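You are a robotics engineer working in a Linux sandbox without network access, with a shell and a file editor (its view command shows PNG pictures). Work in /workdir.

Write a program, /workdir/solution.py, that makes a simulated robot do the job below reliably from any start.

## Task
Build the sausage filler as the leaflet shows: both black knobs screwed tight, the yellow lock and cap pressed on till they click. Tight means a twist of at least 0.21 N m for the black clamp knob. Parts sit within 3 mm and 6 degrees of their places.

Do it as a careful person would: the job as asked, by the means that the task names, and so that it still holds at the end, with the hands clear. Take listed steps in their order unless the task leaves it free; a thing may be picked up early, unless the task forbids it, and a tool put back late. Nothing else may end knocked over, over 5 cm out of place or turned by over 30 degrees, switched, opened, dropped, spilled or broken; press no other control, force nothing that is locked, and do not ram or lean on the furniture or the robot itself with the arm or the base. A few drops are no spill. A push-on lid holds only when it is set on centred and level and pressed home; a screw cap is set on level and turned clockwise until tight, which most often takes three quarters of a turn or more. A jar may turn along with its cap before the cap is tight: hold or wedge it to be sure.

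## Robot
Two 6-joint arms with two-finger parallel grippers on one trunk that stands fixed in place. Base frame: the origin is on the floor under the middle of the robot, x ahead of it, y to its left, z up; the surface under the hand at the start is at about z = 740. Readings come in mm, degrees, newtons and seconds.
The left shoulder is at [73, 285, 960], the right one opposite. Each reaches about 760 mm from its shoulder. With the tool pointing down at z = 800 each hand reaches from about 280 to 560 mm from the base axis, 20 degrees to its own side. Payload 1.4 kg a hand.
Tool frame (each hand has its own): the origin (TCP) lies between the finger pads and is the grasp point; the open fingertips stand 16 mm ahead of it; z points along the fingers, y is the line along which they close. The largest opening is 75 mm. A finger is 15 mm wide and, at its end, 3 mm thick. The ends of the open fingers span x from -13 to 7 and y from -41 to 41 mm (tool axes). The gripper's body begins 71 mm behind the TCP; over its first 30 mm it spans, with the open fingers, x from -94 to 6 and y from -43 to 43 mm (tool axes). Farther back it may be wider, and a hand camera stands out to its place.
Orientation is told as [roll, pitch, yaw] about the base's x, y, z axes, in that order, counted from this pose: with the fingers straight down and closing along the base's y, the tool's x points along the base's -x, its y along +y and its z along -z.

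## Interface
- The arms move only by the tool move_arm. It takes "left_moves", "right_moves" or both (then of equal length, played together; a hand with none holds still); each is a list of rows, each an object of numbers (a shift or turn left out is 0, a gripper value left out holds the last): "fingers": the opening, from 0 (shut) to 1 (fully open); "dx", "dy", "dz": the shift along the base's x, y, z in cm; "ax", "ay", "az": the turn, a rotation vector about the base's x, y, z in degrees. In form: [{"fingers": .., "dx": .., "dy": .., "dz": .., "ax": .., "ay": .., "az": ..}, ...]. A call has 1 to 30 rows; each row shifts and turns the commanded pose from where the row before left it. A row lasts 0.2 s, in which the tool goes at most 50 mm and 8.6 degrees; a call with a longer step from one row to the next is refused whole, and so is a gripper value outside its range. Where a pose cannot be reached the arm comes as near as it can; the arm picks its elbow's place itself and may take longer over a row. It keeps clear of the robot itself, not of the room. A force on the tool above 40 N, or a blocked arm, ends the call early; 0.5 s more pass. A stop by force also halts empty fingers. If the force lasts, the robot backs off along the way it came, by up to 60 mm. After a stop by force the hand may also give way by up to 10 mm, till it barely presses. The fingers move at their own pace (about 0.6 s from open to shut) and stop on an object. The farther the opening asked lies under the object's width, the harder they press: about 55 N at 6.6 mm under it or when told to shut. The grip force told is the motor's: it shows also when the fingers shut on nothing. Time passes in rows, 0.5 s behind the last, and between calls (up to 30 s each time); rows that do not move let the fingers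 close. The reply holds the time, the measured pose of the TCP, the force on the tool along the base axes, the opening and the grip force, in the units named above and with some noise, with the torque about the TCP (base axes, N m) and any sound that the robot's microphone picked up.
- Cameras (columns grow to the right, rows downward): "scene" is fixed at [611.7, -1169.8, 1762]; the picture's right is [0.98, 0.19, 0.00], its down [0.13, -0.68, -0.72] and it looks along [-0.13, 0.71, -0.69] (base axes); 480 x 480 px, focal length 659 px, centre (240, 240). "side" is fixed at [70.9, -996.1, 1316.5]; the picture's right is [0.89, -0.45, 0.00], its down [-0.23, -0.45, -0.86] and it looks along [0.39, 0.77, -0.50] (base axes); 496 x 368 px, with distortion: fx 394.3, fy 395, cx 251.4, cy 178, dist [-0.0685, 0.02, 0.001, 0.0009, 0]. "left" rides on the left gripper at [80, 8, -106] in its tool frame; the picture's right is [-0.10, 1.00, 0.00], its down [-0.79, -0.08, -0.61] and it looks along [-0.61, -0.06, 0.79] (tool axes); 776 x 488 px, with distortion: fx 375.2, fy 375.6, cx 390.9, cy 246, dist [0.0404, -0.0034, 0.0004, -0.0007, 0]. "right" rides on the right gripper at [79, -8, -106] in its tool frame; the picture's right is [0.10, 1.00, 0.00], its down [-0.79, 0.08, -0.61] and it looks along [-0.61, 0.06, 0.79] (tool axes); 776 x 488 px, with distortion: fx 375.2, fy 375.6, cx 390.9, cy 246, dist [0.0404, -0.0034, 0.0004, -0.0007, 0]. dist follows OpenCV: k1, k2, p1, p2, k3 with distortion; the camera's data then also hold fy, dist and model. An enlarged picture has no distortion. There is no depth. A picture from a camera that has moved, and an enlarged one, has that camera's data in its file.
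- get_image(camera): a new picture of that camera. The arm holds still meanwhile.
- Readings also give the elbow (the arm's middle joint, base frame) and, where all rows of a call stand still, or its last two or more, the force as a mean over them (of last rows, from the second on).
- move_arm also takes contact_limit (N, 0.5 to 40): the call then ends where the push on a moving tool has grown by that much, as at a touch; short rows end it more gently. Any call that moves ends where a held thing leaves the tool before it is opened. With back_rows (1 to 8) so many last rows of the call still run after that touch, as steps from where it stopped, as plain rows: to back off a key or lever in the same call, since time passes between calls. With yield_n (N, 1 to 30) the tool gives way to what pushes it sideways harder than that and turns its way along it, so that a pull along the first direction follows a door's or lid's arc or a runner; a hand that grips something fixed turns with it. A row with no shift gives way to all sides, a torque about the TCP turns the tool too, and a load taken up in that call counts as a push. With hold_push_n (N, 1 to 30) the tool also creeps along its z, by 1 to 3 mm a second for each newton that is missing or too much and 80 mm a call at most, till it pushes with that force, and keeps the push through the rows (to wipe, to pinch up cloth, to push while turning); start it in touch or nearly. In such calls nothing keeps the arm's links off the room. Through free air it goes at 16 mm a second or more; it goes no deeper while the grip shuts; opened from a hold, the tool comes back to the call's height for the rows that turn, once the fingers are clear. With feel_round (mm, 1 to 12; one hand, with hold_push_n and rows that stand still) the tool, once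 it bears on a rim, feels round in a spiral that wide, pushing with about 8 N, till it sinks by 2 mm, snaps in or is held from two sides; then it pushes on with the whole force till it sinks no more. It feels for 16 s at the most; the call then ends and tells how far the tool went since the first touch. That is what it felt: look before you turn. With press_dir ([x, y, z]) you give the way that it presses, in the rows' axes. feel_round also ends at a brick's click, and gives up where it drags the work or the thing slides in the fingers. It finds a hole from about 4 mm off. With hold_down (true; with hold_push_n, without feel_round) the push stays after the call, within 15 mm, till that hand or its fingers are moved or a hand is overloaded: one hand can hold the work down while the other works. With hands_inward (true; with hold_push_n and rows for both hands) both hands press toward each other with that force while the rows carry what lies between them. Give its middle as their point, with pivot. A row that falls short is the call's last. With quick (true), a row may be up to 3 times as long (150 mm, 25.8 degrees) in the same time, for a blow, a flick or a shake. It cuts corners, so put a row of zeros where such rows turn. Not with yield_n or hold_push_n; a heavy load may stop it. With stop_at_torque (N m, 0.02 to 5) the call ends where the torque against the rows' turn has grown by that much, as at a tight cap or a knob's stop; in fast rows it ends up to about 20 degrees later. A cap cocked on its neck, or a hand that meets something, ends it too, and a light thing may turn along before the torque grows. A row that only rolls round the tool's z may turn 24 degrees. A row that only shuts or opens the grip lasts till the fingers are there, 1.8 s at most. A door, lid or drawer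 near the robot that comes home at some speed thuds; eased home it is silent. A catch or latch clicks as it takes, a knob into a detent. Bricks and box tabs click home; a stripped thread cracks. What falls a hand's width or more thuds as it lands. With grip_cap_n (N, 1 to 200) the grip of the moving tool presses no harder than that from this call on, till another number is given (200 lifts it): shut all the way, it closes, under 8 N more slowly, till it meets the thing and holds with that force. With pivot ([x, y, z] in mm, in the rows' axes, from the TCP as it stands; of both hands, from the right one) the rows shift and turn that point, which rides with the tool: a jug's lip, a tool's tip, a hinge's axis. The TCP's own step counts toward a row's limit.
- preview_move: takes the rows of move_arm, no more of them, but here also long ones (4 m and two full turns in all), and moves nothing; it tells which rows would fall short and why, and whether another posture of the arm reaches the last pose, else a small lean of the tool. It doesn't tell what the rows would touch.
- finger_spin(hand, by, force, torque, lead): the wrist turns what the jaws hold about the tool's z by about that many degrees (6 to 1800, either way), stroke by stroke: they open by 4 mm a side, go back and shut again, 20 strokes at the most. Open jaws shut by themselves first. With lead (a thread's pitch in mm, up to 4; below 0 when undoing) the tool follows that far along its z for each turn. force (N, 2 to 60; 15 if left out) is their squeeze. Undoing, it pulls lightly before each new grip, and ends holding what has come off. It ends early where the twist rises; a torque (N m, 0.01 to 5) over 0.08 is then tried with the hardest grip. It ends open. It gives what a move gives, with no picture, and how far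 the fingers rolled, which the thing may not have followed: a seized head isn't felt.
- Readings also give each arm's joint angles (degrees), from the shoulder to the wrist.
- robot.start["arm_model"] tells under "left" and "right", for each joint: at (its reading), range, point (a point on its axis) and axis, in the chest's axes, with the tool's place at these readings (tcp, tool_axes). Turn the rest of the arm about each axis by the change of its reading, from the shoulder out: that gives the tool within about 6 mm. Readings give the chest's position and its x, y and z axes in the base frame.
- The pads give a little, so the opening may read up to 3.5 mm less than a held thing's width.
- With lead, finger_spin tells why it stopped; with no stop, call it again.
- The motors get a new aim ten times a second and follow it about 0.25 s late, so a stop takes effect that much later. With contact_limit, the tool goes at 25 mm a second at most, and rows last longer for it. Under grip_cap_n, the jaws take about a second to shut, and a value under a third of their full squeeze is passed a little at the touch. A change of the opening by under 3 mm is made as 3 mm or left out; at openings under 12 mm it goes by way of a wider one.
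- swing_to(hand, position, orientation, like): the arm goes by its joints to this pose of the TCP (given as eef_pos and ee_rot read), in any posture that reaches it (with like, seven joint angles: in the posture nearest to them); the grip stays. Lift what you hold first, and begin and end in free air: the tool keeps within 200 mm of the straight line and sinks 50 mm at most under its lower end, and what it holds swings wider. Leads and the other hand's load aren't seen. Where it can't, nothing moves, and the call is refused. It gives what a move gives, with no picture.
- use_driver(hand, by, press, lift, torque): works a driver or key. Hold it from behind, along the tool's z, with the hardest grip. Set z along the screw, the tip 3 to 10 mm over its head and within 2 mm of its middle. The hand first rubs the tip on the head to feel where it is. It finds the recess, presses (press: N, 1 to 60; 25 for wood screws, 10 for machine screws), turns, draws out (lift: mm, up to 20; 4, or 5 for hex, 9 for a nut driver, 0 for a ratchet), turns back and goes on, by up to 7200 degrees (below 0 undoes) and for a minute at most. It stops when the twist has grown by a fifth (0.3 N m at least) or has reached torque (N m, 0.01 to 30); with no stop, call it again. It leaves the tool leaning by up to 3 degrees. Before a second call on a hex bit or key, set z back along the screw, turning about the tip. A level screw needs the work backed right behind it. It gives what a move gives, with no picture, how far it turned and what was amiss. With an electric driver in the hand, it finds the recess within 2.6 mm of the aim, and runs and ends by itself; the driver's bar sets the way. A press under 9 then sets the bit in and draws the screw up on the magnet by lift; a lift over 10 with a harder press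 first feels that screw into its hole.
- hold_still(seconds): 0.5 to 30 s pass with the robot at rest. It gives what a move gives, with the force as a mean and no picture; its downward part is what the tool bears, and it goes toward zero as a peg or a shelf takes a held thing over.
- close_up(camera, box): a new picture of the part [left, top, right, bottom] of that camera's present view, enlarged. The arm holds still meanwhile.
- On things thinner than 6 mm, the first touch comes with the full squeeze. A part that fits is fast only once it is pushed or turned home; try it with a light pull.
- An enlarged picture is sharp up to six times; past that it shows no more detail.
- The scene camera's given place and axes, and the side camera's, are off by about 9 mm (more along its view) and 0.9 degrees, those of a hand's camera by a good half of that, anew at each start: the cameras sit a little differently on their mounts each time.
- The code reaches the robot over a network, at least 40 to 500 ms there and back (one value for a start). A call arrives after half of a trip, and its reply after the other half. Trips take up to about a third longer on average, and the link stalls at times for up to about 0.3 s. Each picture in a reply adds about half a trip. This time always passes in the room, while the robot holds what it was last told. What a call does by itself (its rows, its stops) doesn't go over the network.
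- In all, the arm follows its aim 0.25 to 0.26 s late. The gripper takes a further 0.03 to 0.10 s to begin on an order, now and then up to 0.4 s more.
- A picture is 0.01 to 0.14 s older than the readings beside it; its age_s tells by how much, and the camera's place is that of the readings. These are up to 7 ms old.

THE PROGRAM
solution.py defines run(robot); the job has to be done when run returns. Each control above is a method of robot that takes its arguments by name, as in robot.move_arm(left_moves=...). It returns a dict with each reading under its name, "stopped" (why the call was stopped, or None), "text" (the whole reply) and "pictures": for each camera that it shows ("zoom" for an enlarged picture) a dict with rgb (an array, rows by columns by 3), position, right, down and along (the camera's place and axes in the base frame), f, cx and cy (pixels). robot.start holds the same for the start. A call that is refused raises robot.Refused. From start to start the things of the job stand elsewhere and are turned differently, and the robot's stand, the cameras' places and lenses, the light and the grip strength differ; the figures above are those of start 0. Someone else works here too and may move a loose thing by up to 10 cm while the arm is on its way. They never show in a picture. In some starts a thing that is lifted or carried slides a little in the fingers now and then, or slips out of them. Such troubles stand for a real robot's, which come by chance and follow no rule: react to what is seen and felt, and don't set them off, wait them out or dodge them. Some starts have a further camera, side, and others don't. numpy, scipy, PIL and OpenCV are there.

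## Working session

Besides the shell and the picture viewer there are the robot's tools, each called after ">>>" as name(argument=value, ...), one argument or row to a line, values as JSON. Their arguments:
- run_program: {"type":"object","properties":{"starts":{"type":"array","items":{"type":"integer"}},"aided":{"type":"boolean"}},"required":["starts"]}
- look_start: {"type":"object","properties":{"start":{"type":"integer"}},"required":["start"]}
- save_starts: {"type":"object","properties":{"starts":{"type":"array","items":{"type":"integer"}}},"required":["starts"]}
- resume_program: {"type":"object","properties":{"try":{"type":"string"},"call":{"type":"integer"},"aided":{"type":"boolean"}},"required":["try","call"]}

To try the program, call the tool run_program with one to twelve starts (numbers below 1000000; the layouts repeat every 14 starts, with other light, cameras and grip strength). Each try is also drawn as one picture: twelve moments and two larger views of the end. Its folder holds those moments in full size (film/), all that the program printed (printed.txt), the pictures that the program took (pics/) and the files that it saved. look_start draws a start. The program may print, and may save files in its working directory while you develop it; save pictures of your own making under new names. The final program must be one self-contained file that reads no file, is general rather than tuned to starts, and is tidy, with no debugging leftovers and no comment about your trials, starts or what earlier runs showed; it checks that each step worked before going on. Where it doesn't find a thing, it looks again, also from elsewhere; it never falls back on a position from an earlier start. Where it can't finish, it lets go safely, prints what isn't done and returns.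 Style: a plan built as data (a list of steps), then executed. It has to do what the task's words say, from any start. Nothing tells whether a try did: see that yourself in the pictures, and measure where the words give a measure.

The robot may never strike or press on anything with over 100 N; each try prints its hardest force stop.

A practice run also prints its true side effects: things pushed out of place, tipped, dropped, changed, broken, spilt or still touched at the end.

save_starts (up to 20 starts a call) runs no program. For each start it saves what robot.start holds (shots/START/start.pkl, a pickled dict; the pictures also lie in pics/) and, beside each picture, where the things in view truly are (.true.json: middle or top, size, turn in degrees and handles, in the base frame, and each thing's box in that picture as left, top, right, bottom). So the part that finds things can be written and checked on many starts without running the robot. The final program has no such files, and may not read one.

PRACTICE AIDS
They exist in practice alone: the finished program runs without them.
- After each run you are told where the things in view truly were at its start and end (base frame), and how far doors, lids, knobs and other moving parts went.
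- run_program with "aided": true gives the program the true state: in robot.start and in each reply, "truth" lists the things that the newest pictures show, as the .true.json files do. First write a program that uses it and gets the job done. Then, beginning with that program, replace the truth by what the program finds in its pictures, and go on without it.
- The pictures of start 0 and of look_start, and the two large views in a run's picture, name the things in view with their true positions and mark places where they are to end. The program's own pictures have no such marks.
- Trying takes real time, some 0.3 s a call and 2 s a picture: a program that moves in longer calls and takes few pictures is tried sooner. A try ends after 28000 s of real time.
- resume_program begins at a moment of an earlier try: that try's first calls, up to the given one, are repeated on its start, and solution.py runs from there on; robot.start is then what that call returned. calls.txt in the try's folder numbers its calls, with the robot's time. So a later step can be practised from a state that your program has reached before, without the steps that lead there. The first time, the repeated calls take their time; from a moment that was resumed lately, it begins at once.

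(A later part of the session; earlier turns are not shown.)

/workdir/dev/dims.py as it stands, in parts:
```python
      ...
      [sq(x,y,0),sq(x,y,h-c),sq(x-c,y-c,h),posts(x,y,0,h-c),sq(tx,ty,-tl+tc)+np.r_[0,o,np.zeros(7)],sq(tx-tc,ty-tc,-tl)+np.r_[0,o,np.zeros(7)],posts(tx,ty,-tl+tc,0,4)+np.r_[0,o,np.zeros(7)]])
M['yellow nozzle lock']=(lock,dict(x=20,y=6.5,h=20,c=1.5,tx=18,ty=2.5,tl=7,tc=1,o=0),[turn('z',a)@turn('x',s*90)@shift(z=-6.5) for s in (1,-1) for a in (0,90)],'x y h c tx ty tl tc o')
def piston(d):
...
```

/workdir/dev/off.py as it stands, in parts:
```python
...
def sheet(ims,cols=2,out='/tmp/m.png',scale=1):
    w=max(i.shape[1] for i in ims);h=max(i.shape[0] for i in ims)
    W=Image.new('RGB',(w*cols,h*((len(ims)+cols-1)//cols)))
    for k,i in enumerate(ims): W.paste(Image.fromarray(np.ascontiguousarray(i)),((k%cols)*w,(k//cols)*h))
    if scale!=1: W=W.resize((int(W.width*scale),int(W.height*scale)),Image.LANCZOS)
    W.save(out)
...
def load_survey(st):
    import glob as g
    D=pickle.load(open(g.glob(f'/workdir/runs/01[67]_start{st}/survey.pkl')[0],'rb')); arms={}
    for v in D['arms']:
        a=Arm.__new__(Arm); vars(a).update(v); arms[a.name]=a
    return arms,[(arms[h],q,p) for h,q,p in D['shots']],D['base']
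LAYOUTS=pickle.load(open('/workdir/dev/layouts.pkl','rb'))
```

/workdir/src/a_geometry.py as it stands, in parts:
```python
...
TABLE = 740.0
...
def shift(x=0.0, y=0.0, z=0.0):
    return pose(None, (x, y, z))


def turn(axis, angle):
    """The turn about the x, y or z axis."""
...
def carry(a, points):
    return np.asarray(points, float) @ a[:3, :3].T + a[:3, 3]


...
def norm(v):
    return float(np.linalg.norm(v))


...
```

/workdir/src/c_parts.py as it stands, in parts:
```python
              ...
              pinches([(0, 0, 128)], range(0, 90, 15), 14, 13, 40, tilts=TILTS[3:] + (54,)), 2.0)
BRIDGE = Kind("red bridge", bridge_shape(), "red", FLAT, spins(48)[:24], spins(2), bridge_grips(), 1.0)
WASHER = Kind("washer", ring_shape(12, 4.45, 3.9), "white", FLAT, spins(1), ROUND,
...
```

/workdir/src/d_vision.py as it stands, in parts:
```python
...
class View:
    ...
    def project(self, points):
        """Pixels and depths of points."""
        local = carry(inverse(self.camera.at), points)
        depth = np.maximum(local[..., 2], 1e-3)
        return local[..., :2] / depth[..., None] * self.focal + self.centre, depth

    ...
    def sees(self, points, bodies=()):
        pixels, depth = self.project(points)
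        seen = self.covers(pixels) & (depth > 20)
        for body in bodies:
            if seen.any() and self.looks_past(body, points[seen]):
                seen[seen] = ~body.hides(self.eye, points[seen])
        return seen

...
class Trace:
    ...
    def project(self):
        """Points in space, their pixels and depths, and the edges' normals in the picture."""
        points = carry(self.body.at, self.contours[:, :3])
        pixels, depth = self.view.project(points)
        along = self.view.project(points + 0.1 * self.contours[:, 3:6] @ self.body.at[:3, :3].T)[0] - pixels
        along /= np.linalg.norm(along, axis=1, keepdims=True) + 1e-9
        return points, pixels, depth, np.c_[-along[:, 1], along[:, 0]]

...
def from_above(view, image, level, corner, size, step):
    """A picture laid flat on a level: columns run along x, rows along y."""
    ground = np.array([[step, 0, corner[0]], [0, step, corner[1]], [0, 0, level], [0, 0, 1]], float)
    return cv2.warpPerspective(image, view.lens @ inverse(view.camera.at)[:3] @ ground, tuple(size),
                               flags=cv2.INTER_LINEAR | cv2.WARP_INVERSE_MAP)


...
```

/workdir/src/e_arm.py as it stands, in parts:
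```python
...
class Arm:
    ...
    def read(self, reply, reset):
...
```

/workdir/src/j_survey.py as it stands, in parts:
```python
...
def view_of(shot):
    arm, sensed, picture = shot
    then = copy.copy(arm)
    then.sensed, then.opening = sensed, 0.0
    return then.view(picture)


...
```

View /tmp/m.png

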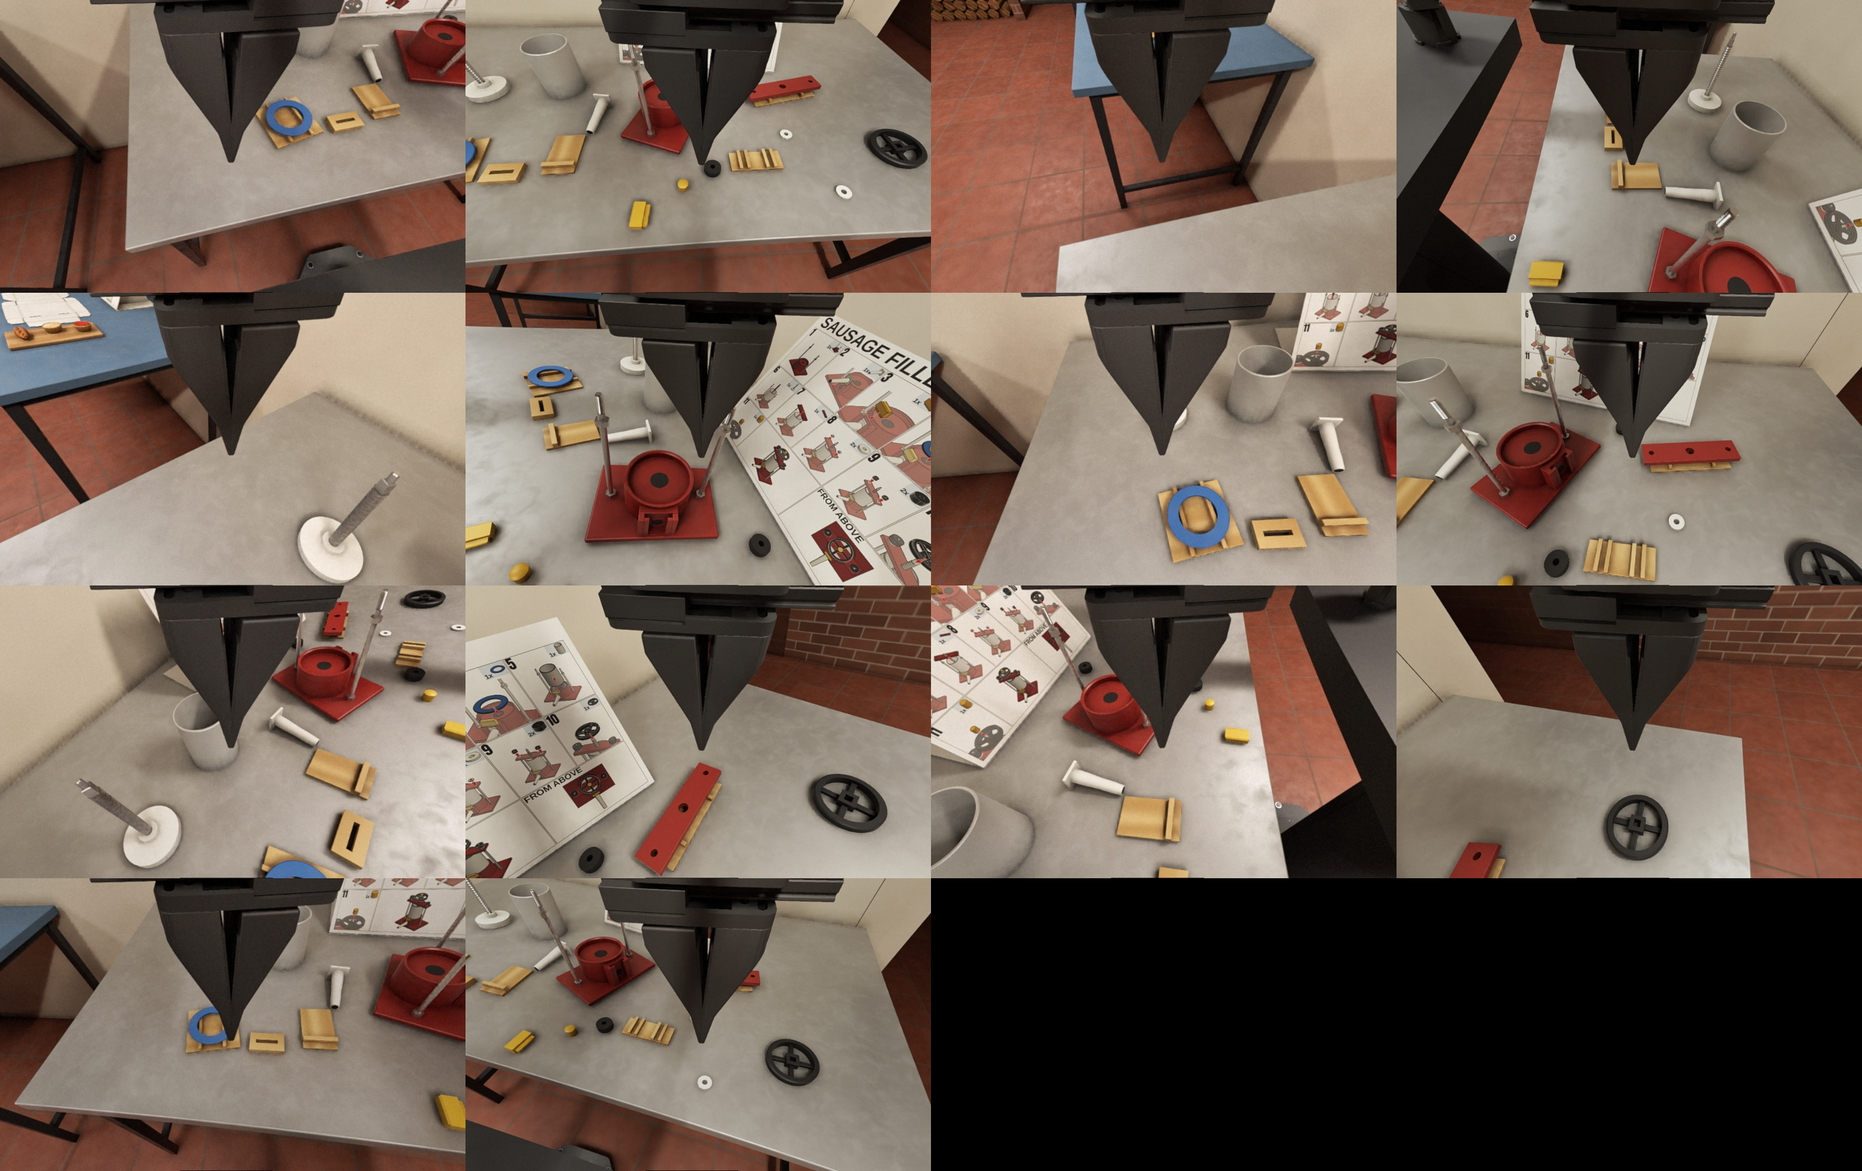

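```bash
cd /workdir && export OMP_NUM_THREADS=1 OPENBLAS_NUM_THREADS=1
cat > /tmp/a.py <<'EOF'
exec(open('dev/off.py').read())
ims=[]
for st in range(14):
    arms,shots,base=load_survey(st); ims.append(shots[1][2]['rgb'][::-1,::-1].copy())
    print(st,[ (t['name'],t['centre'],t['size'],t['yaw']) for t in LAYOUTS[st] if 'leaf' in t['name']], len(LAYOUTS[st]))
sheet(ims,4,scale=0.6)
EOF
python3 /tmp/a.py; grep -l leaflet -r shots/*/pics/*.true.json | head -3
```

```text
0 [] 18
1 [] 17
2 [] 18
3 [] 16
4 [] 16
5 [] 18
6 [] 18
7 [] 18
8 [] 16
9 [] 16
10 [] 17
11 [] 16
12 [('sausage filler leaflet', [774.0, -390.0, 873.0], [420.0, 193.0, 265.0], -104.0)] 19
13 [] 16
```

View /tmp/m.png

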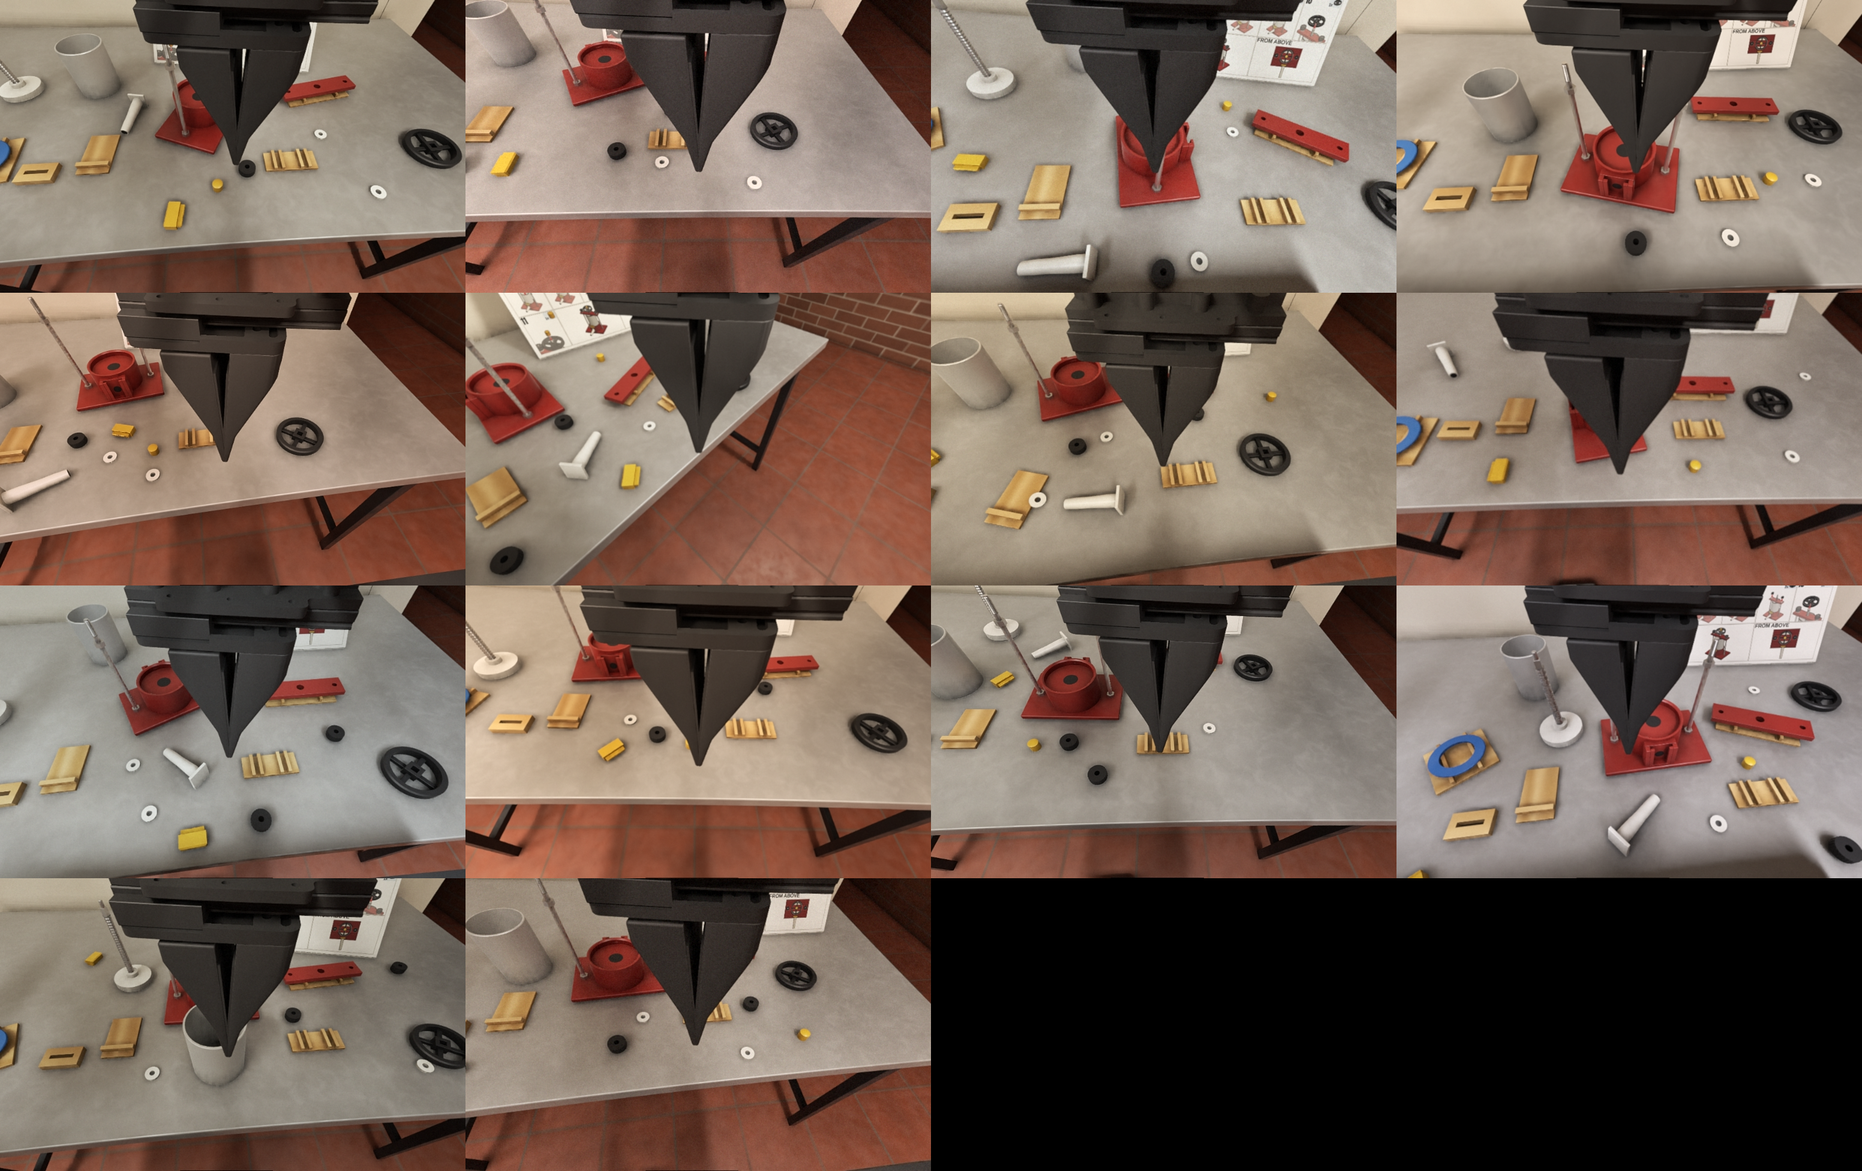

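```bash
cd /workdir && export OMP_NUM_THREADS=1 OPENBLAS_NUM_THREADS=1
cat > /tmp/a.py <<'EOF'
exec(open('dev/off.py').read())
CELL=4.0; CORNER=np.array([100.,-800.]); CELLS=(225,400)
ims=[]
for st in range(14):
    arms,shots,base=load_survey(st); t0=time.process_time()
    plain=np.zeros(CELLS[::-1],np.float32); wood=plain.copy(); seen=plain.copy()
    for s in shots:
        v=view_of(s)
        red, green, blue = cv2.split(np.log((np.exp(v.tone) - 17) / (np.exp(v.grey) - 17)))
        soft=cv2.GaussianBlur(green,(0,0),1.0)
        edge=cv2.morphologyEx(soft,cv2.MORPH_GRADIENT,np.ones((3,3)))>0.07
        p=(np.abs(red-green)<0.13)&(np.abs(green-blue)<0.16)&(green>-0.9)&~edge&v.clear
        p=cv2.morphologyEx(p.astype(np.uint8),cv2.MORPH_OPEN,np.ones((7,7)))
        w=(green-blue>0.35)&(red-green>0.15)&(red-green<1.0*(green-blue))&v.clear
        g=(TABLE,CORNER,CELLS,CELL)
        xs,ys=np.meshgrid(*(CORNER[k]+CELL*np.arange(CELLS[k]) for k in (0,1)))
        P=np.dstack([xs,ys,0*xs+TABLE]); dep=v.project(P)[1]; d=np.linalg.norm(P-v.eye,axis=2)
        wt=((dep>50)*(300/d)**3).astype(np.float32)
        plain+=wt*from_above(v,p.astype(np.float32),*g); seen+=wt*from_above(v,v.clear.astype(np.float32),*g); wood+=wt*from_above(v,w.astype(np.float32),TABLE+7,*g[1:])
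    im=np.dstack([wood/(seen+1e-3),plain/(seen+1e-3),seen<0.05]); ims.append((255*im.clip(0,1)).astype(np.uint8).transpose(1,0,2)[::-1,::-1])
    print(time.process_time()-t0)
sheet(ims,4,scale=1.2)
EOF
python3 /tmp/a.py
```

```text
0.662858207
0.725553933
0.6851338199999999
0.6807130740000003
0.7255105369999999
0.6674383009999998
0.6963616899999998
0.6755663999999992
0.6454339190000002
0.6804037699999999
0.7595151290000004
0.7126898589999993
0.734054029000001
0.6365355380000004
```

View /tmp/m.png

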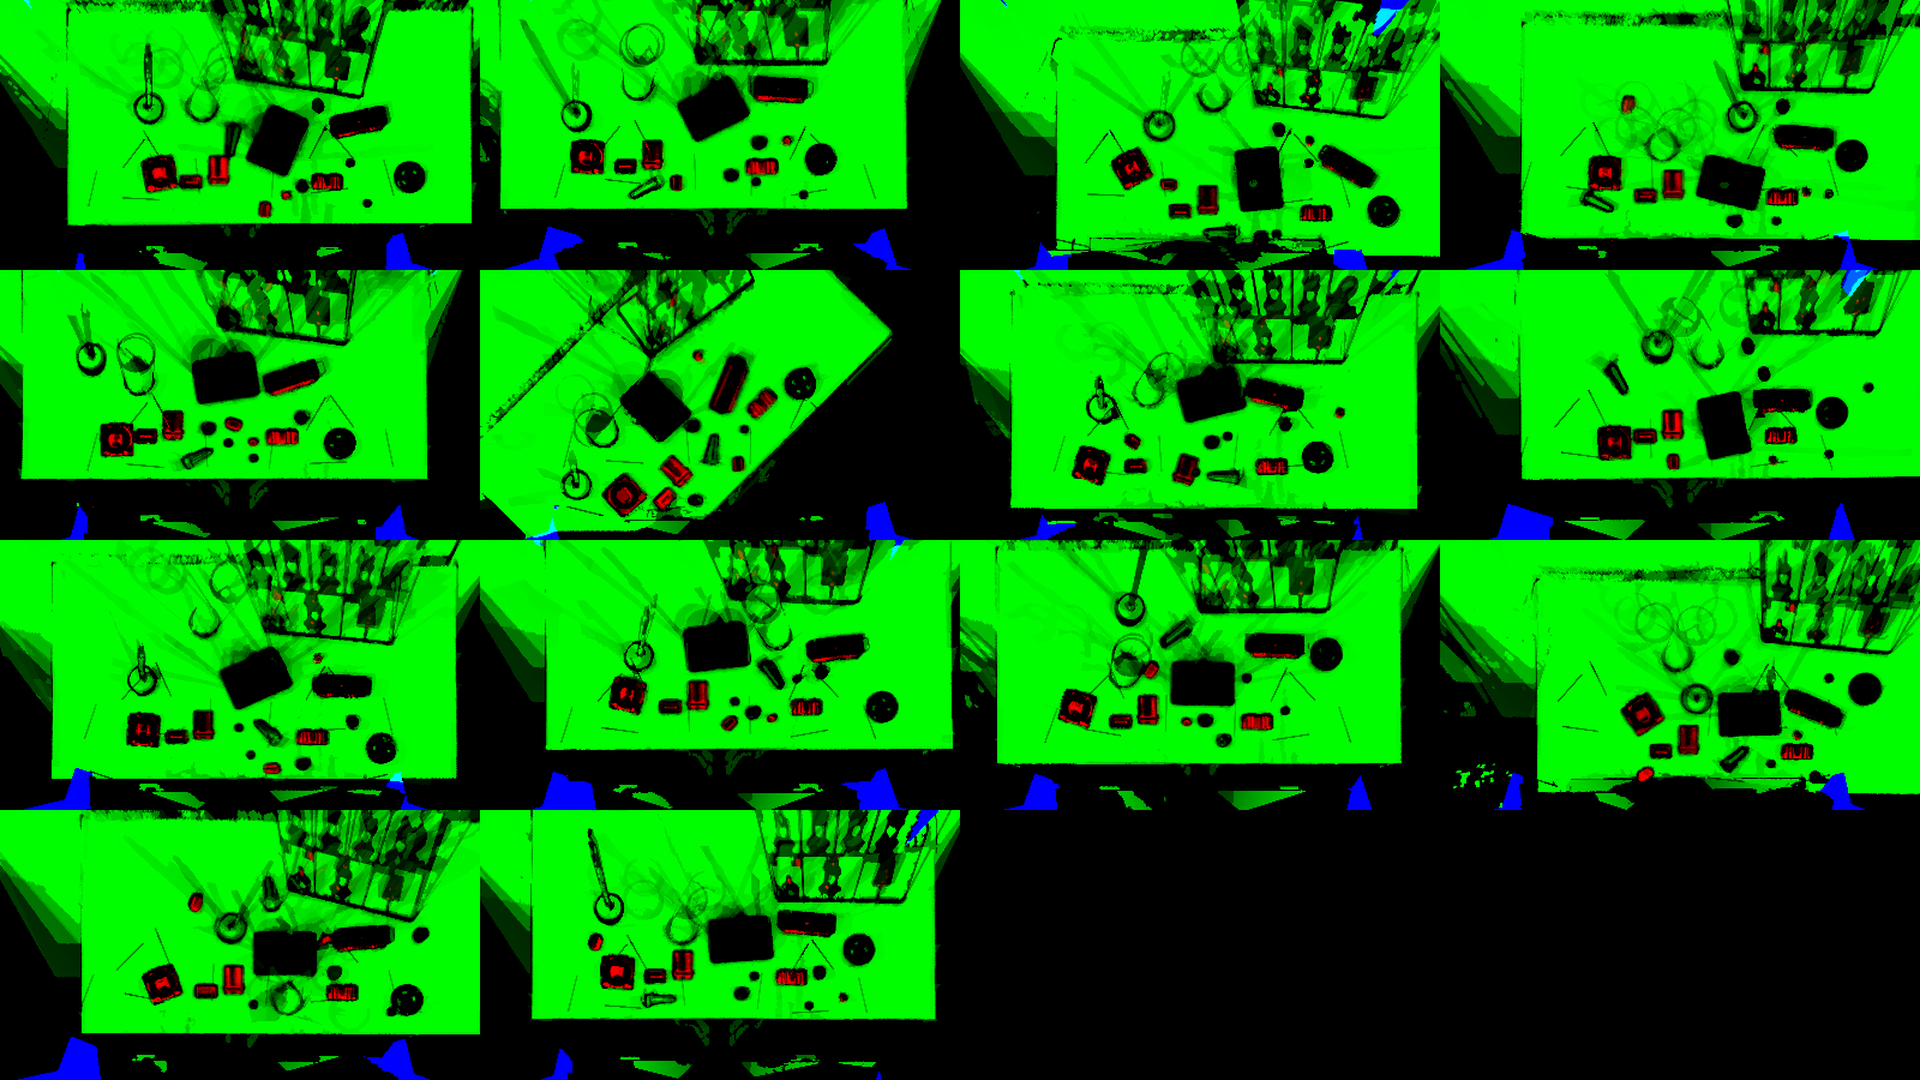

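```bash
cd /workdir && export OMP_NUM_THREADS=1 OPENBLAS_NUM_THREADS=1
cat > /tmp/a.py <<'EOF'
exec(open('dev/off.py').read())
import matplotlib; matplotlib.use('Agg'); import matplotlib.pyplot as plt
fig,ax=plt.subplots(1,2,figsize=(16,8))
cols={'rest':'orange','lock':'y','cap':'g','table':'k','floor':'r','bridge':'m'}
for st in range(14):
    arms,shots,base=load_survey(st)
    for s in shots:
        v=view_of(s); ch=np.log((np.exp(v.tone) - 17) / (np.exp(v.grey) - 17))
        for t in LAYOUTS[st]:
            n=t['name']; key='rest' if n in('washer rest','nozzle rest','lock rest') else 'lock' if 'nozzle lock' in n else 'cap' if 'cap' in n else 'bridge' if n=='red bridge' else None
            if key is None: continue
            P=carry(shift(*t['centre'])@turn('z',t['yaw']),np.random.uniform(-.3,.3,(4,3))*t['size']*(1,1,0))
            P=P[v.sees(P)]
            if len(P)==0 or norm(P[0]-v.eye)>480: continue
            px=v.project(P)[0].astype(int); c=ch[px[:,1],px[:,0]]
            ax[0].plot(c[:,0]-c[:,1],c[:,1]-c[:,2],'.',color=cols[key],ms=3); ax[1].plot(c[:,0]-c[:,1],c[:,1],'.',color=cols[key],ms=3)
ax[0].grid();ax[1].grid(); plt.savefig('/tmp/m.png',dpi=70)
EOF
python3 /tmp/a.py
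```

```text
Traceback (most recent call last):
  File "/tmp/a.py", line 2, in <module>
    import matplotlib; matplotlib.use('Agg'); import matplotlib.pyplot as plt
    ^^^^^^^^^^^^^^^^^
ModuleNotFoundError: No module named 'matplotlib'
```

View /tmp/m.png

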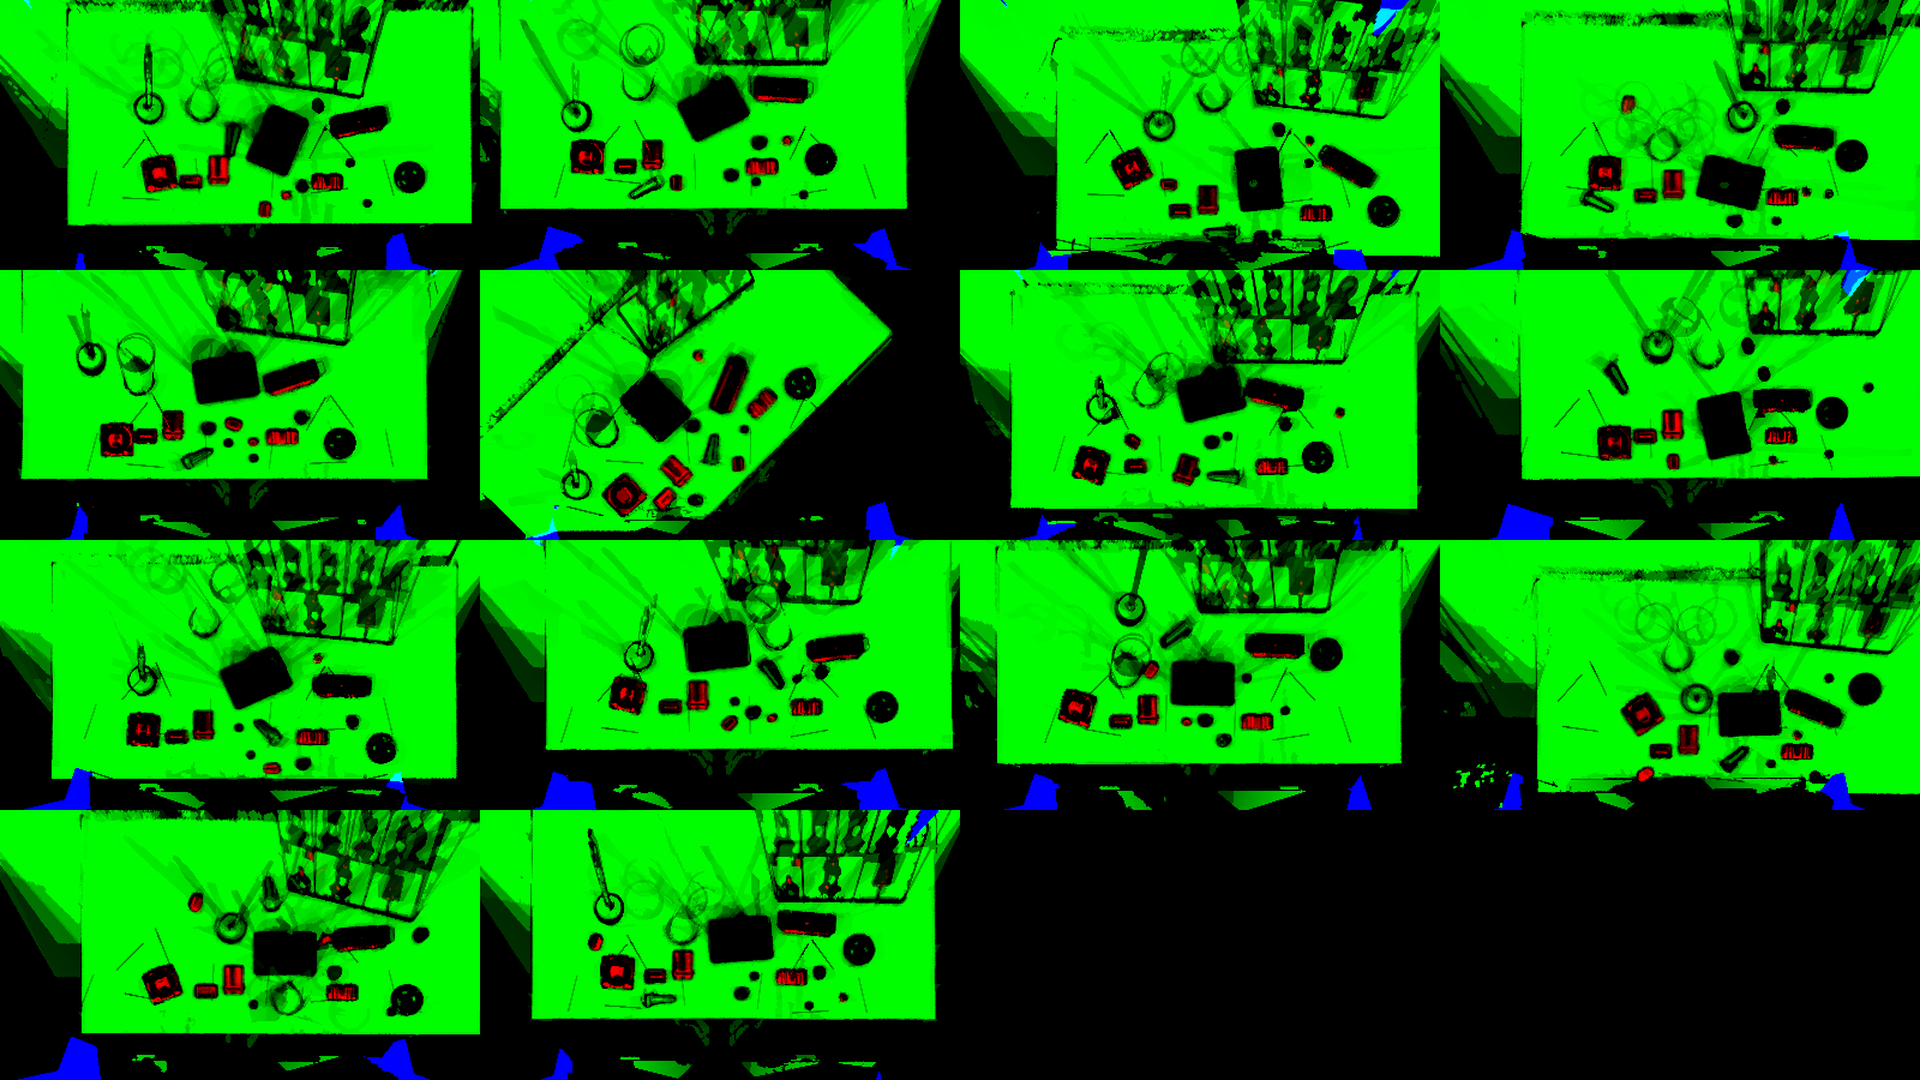

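```bash
cd /workdir && export OMP_NUM_THREADS=1 OPENBLAS_NUM_THREADS=1
cat > /tmp/a.py <<'EOF'
exec(open('dev/off.py').read())
import collections; D=collections.defaultdict(list)
for st in range(14):
    arms,shots,base=load_survey(st)
    for s in shots:
        v=view_of(s); ch=np.log((np.exp(v.tone) - 17) / (np.exp(v.grey) - 17))
        for t in LAYOUTS[st]:
            n=t['name']; key='rest' if n in('washer rest','nozzle rest','lock rest') else 'lock' if 'nozzle lock' in n else 'cap' if 'cap' in n else 'bridge' if n=='red bridge' else 'knob' if 'knob' in n else 'washer' if n=='nylon washer' else None
            if key is None: continue
            P=carry(shift(*t['centre'])@turn('z',t['yaw']),np.random.uniform(-.3,.3,(4,3))*t['size']*(1,1,0))
            P=P[v.sees(P)]
            if len(P)==0 or norm(P[0]-v.eye)>480: continue
            px=v.project(P)[0].astype(int); c=ch[px[:,1],px[:,0]]
            D[key].append(np.c_[c[:,0]-c[:,1],c[:,1]-c[:,2],c[:,1],(c[:,0]-c[:,1])/(c[:,1]-c[:,2])])
for k,v in D.items(): print(k,'rg gb g ratio\n',np.percentile(np.vstack(v),[5,20,50,80,95],axis=0).T)
EOF
python3 /tmp/a.py
```

```text
washer rg gb g ratio
 [[-0.05 -0.04 -0.02 -0.01  0.01]
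 [-0.06 -0.05 -0.03 -0.01  0.02]
 [-0.79 -0.28  0.24  0.35  0.41]
 [-0.88  0.52  0.82  1.23  2.91]]
lock rg gb g ratio
 [[ 0.07  0.09  0.11  0.14  0.18]
 [ 0.52  0.71  0.93  0.97  1.04]
 [-0.08  0.07  0.15  0.19  0.23]
 [ 0.09  0.11  0.13  0.15  0.2 ]]
knob rg gb g ratio
 [[-0.03 -0.01  0.01  0.03  0.05]
 [-0.06 -0.04 -0.02 -0.    0.02]
 [-2.51 -1.53 -1.21 -1.01 -0.8 ]
 [-3.6  -1.21 -0.04  0.63  3.29]]
cap rg gb g ratio
 [[ 0.05  0.09  0.12  0.17  0.23]
 [ 0.43  0.65  0.82  0.93  0.98]
 [-0.2  -0.08  0.13  0.22  0.28]
 [ 0.1   0.12  0.15  0.21  0.26]]
rest rg gb g ratio
 [[ 0.07  0.09  0.13  0.19  0.28]
 [ 0.22  0.27  0.33  0.39  0.46]
 [-0.98 -0.39  0.03  0.13  0.2 ]
 [ 0.29  0.34  0.41  0.51  0.65]]
bridge rg gb g ratio
 [[ 0.75  0.86  0.91  0.94  0.98]
 [ 0.05  0.07  0.08  0.1   0.25]
 [-1.77 -1.11 -0.98 -0.91 -0.86]
 [ 3.49  9.07 11.44 13.87 17.82]]
```

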